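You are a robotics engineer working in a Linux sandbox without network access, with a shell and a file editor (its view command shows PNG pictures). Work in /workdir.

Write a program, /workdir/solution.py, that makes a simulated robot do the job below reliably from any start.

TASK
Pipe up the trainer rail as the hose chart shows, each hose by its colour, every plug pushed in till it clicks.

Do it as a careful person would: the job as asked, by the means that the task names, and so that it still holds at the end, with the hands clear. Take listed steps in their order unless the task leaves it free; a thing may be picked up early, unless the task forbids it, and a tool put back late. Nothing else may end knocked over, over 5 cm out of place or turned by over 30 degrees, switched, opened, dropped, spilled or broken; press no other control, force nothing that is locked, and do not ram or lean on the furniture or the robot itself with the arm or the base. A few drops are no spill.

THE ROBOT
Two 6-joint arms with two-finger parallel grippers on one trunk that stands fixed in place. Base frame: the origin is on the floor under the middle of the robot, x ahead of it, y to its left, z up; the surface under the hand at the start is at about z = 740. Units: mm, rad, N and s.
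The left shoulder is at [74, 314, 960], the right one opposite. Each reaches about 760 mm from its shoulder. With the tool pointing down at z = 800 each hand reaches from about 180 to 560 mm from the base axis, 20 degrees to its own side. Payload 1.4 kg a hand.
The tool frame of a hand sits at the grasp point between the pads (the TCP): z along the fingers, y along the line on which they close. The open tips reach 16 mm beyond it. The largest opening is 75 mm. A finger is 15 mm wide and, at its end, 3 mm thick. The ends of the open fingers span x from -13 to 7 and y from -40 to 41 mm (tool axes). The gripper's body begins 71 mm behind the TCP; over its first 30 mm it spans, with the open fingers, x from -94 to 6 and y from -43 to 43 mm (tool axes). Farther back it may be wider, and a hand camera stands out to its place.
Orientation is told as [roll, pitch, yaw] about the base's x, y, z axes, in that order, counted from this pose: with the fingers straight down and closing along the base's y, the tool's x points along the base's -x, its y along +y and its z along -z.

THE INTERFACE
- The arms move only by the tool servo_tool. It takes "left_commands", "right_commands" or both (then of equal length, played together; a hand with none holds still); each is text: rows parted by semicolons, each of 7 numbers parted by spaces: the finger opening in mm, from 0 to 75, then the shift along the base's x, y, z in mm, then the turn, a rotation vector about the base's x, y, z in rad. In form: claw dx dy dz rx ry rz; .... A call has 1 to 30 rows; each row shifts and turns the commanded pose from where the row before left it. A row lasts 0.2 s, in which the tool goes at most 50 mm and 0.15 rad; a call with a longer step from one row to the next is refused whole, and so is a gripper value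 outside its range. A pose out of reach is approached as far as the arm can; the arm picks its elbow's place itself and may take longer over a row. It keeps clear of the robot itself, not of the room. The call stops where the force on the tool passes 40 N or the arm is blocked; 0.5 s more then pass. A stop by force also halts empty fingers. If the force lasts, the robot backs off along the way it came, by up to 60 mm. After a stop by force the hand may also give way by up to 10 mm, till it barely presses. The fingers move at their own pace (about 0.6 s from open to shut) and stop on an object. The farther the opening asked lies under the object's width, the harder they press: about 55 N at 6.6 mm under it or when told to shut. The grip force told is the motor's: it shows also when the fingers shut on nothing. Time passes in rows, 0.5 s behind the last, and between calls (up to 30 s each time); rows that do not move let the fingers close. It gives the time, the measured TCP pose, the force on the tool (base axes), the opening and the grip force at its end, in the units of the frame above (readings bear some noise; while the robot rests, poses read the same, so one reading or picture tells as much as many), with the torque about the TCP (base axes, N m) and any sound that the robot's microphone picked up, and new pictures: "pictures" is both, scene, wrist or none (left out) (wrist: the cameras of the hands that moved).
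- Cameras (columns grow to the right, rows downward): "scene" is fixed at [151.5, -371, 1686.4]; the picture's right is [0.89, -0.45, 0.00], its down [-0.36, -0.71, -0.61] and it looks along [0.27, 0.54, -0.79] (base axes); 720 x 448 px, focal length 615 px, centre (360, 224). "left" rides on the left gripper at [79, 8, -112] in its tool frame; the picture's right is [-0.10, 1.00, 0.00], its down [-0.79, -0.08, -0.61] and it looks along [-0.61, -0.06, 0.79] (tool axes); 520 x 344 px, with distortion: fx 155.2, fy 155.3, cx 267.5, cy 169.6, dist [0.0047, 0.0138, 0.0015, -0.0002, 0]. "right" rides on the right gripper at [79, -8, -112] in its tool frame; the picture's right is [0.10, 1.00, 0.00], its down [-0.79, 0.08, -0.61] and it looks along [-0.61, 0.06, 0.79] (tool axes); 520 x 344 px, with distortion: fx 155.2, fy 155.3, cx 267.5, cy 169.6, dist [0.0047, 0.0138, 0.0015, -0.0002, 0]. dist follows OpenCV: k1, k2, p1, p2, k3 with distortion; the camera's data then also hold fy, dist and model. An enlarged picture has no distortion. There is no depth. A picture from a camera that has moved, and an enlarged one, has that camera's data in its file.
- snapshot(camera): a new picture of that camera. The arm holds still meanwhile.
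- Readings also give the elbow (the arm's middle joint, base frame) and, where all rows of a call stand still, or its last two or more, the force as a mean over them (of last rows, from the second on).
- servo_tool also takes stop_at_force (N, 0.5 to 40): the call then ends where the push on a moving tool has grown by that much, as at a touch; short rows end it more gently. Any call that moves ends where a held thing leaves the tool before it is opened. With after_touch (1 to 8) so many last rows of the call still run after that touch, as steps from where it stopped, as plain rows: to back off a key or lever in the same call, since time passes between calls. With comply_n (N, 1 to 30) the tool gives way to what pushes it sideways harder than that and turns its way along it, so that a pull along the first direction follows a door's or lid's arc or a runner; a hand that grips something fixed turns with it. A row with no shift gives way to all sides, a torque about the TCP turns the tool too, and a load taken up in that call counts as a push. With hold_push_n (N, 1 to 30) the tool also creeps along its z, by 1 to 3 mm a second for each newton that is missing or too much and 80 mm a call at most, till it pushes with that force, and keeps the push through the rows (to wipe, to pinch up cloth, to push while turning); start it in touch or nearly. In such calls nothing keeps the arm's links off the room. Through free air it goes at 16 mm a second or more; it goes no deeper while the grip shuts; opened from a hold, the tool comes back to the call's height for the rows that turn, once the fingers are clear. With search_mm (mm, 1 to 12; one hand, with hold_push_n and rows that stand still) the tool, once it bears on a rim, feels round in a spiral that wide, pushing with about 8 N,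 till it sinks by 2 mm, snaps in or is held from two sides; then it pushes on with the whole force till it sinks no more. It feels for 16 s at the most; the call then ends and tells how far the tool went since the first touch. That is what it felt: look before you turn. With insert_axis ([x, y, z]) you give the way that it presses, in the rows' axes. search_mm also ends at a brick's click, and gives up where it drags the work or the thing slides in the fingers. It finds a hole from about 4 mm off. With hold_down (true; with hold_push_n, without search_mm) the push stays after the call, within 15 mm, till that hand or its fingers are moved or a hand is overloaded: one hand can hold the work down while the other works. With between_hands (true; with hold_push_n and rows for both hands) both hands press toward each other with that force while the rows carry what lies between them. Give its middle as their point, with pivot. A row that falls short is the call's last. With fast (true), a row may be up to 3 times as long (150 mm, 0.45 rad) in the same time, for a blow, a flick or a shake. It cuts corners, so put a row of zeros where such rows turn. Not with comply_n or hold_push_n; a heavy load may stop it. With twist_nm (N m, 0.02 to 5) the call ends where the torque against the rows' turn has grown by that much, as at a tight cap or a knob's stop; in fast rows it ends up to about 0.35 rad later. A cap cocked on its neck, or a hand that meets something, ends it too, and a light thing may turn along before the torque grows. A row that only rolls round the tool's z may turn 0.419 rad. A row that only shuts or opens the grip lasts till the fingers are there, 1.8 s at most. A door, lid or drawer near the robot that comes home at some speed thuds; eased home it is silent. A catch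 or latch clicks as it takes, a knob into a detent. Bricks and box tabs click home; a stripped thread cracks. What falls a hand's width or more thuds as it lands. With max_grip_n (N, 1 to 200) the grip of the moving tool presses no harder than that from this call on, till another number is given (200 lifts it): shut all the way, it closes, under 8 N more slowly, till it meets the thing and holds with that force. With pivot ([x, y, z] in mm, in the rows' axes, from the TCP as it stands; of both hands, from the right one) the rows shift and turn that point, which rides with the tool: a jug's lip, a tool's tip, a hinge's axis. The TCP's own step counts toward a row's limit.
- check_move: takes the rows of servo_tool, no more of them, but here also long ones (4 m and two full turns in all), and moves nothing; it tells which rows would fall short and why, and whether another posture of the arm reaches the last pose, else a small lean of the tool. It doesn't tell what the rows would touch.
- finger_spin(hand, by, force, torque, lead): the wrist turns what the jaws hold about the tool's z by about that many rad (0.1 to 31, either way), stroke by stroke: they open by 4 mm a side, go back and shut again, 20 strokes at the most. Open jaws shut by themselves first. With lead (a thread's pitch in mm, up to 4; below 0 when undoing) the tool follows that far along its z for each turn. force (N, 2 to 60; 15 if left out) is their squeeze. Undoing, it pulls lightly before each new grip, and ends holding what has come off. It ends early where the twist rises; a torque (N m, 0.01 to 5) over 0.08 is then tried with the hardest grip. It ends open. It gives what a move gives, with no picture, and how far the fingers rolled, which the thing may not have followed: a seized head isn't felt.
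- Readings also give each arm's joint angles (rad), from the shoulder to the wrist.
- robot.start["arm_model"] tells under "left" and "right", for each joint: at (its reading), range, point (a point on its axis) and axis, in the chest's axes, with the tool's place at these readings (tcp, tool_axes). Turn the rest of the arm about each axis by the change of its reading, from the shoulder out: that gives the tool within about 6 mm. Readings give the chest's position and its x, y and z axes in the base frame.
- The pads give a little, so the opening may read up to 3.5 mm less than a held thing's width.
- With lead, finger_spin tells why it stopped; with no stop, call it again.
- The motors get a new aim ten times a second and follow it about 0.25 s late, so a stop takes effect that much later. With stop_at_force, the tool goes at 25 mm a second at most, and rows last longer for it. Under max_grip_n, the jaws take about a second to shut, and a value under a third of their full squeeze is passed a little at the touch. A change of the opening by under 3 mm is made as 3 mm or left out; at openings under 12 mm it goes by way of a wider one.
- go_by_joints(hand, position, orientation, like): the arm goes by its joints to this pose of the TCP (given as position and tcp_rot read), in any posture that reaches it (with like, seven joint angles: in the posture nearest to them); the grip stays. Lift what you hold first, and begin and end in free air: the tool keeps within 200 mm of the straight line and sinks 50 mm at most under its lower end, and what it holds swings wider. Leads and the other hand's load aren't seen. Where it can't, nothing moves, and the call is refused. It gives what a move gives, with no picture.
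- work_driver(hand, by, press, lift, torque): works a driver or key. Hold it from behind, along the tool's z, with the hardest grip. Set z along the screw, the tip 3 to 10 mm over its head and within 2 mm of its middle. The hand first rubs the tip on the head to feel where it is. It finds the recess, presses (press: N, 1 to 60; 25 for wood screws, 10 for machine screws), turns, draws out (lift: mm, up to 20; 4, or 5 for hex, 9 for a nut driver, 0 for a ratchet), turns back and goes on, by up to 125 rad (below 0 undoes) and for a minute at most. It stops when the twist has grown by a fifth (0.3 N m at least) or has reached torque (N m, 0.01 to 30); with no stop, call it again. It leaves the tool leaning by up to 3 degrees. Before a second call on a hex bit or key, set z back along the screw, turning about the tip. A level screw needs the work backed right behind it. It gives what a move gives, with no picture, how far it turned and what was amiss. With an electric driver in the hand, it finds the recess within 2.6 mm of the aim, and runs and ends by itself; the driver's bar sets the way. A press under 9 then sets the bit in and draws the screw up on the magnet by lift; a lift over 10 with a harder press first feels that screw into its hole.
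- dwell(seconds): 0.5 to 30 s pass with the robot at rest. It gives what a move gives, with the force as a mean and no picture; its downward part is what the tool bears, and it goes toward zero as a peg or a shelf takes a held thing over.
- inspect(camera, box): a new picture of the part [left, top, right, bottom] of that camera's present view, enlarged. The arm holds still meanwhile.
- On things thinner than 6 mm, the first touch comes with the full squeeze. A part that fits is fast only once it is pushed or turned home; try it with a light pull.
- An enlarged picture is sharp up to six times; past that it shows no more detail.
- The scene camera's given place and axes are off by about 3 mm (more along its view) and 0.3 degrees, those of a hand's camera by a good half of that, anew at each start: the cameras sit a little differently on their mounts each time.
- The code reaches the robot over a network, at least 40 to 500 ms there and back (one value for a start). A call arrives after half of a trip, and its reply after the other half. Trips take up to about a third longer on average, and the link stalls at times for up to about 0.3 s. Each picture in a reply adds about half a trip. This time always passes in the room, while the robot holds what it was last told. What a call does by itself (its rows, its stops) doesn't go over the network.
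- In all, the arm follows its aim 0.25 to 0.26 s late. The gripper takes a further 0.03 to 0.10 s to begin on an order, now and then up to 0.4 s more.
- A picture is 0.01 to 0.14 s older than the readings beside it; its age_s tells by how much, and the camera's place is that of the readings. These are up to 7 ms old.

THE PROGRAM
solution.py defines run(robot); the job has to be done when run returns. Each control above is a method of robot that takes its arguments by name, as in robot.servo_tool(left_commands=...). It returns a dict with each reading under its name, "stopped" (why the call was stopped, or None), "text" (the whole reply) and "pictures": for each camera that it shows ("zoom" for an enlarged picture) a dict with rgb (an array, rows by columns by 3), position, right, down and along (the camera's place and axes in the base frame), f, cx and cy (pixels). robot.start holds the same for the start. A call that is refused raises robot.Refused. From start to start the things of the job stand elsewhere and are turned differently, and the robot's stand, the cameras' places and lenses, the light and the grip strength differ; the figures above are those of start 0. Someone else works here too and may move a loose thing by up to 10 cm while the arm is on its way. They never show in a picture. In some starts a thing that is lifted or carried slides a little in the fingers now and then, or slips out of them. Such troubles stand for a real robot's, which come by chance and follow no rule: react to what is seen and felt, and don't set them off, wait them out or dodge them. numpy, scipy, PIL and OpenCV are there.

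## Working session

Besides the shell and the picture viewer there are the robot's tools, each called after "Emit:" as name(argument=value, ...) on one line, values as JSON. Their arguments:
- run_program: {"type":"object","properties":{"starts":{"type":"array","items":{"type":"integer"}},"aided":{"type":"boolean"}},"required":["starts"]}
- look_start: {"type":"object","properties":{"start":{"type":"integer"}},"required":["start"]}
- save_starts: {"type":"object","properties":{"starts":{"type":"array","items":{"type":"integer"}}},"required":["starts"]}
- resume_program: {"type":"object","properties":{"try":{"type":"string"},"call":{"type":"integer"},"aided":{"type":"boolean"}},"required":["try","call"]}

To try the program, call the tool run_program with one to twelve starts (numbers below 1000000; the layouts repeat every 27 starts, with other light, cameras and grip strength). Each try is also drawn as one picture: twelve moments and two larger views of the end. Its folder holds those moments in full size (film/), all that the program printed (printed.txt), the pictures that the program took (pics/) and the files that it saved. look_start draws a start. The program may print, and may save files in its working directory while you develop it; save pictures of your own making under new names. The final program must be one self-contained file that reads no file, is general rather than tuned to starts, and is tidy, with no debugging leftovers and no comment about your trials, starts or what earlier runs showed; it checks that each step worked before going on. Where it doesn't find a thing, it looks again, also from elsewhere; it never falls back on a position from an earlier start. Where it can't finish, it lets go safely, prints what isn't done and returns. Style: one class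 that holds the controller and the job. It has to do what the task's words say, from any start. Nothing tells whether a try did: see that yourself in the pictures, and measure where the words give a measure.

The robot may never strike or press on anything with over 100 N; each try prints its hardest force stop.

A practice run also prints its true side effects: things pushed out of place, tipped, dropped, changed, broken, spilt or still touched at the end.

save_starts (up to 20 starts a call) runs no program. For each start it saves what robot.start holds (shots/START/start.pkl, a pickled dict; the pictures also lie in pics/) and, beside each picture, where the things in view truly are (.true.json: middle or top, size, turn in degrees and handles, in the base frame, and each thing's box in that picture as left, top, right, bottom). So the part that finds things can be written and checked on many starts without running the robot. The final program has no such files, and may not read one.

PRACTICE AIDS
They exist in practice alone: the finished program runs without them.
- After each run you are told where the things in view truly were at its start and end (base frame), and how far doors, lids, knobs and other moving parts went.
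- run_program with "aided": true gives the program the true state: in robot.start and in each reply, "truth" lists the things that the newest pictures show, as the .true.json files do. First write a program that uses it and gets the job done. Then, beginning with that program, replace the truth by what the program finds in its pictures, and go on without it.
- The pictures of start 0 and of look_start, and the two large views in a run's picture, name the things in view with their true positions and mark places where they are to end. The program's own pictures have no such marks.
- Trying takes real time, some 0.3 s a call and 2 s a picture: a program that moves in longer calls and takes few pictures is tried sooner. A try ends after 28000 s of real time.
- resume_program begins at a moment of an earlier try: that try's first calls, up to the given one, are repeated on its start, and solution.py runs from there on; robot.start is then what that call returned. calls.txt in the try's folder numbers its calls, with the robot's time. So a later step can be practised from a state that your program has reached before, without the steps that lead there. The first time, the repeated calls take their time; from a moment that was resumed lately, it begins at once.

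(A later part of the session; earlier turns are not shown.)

View /workdir/runs/026_start26/shots.png

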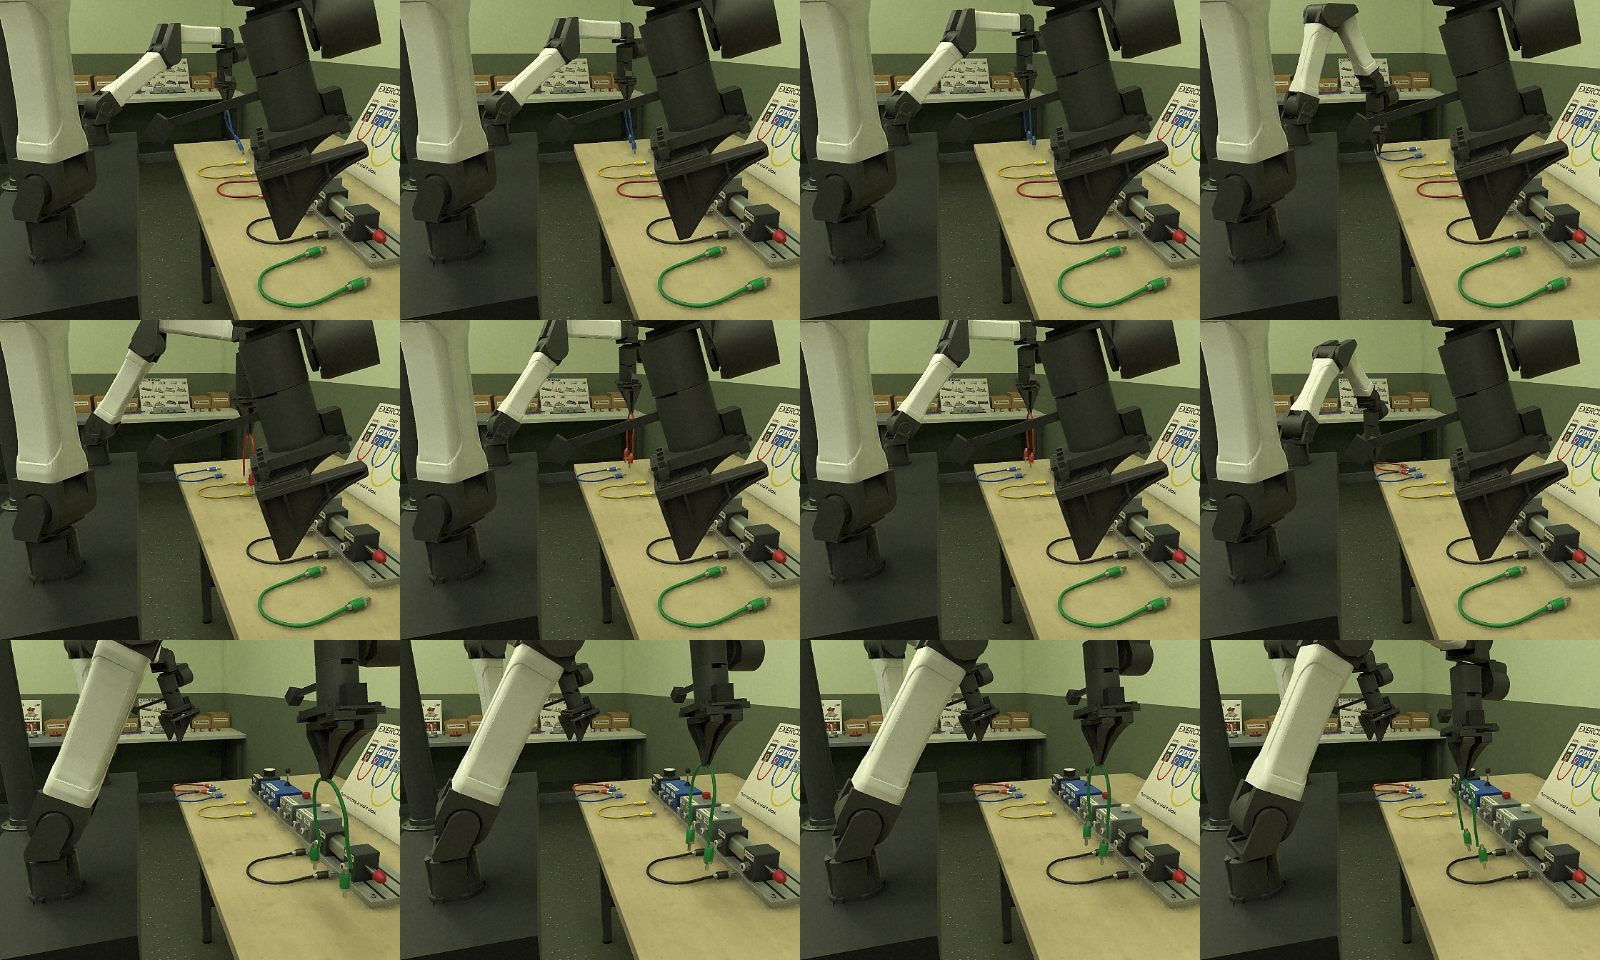

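```bash
cd /workdir; for r in 025_start1 025_start6 025_start0 025_start4; do echo $r; grep -E "depth|push \(.*True" runs/$r/log.txt | sed 's/\[[0-9]* [0-9]*s\] *//; s/push (21, -4, 0) True//; s/reg.*//; s/share//' | paste - - | tr -s ' \t' ' ' | paste - - - ; done
```

```text
025_start1
 tip [14.2, -1.1, 1.8] depth 0 14.9 0.94 	 tip [15.8, 0.6, 2.0] depth 6 14.9 1.00 	 tip [15.6, -1.0, 0.8] depth 5 15.3 0.94 
 tip [15.4, -0.1, 0.7] depth 8 14.9 0.94 	 tip [14.7, -0.2, 0.6] depth 1 15.1 0.96 	 tip [14.0, -0.1, 0.8] depth 3 15.7 0.99 
 tip [16.2, 0.0, -0.4] depth 4 15.2 0.98 	 tip [17.1, -0.8, 0.1] depth 9 15.4 0.71 	 tip [13.8, 1.5, 0.0] depth 2 15.5 0.42 
025_start6
 tip [14.8, 0.2, 1.0] depth 5 14.0 0.95 	 tip [16.5, -2.0, 0.3] depth 8 14.9 0.93 	 tip [15.0, -0.8, 0.6] depth 9 14.5 0.60 
 tip [15.7, -0.5, 0.6] depth 7 15.4 0.87 		
025_start0
 tip [14.3, 1.8, 0.8] depth 0 15.5 0.96 	 tip [15.1, 2.3, 0.7] depth 9 14.9 0.58 	 tip [16.9, 0.6, 0.7] depth 7 15.0 0.67 
 tip [15.3, 2.4, -0.0] depth 5 14.9 0.94 	 tip [14.5, -0.7, -0.2] depth 8 15.0 0.95 	 tip [13.7, -0.3, 0.8] depth 6 15.1 1.00 
 tip [14.7, -1.3, 0.0] depth 4 15.5 0.97 	 tip [15.0, -1.3, -0.5] depth 3 15.3 0.96 	 tip [16.1, -1.0, -0.1] depth 2 15.4 0.61 
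 tip [15.5, 1.3, 0.7] depth 1 15.0 0.98 		
025_start4
 tip [15.2, -0.4, 1.5] depth 0 15.0 0.97 	 tip [19.0, 0.5, 0.7] depth 1 15.3 0.96 	 tip [15.4, 1.1, 1.6] depth 6 14.9 0.99 
 tip [13.6, 0.2, 1.3] depth 3 14.9 0.99 	 tip [15.1, 1.3, 0.4] depth 7 15.0 0.82 	 tip [15.3, 1.2, 0.2] depth 5 15.1 0.94 
 tip [15.2, 0.6, 0.3] depth 9 15.3 0.58 	 tip [14.7, 0.5, 0.3] depth 8 14.8 0.95 	 tip [15.3, -0.3, 0.8] depth 2 15.5 0.61 
```

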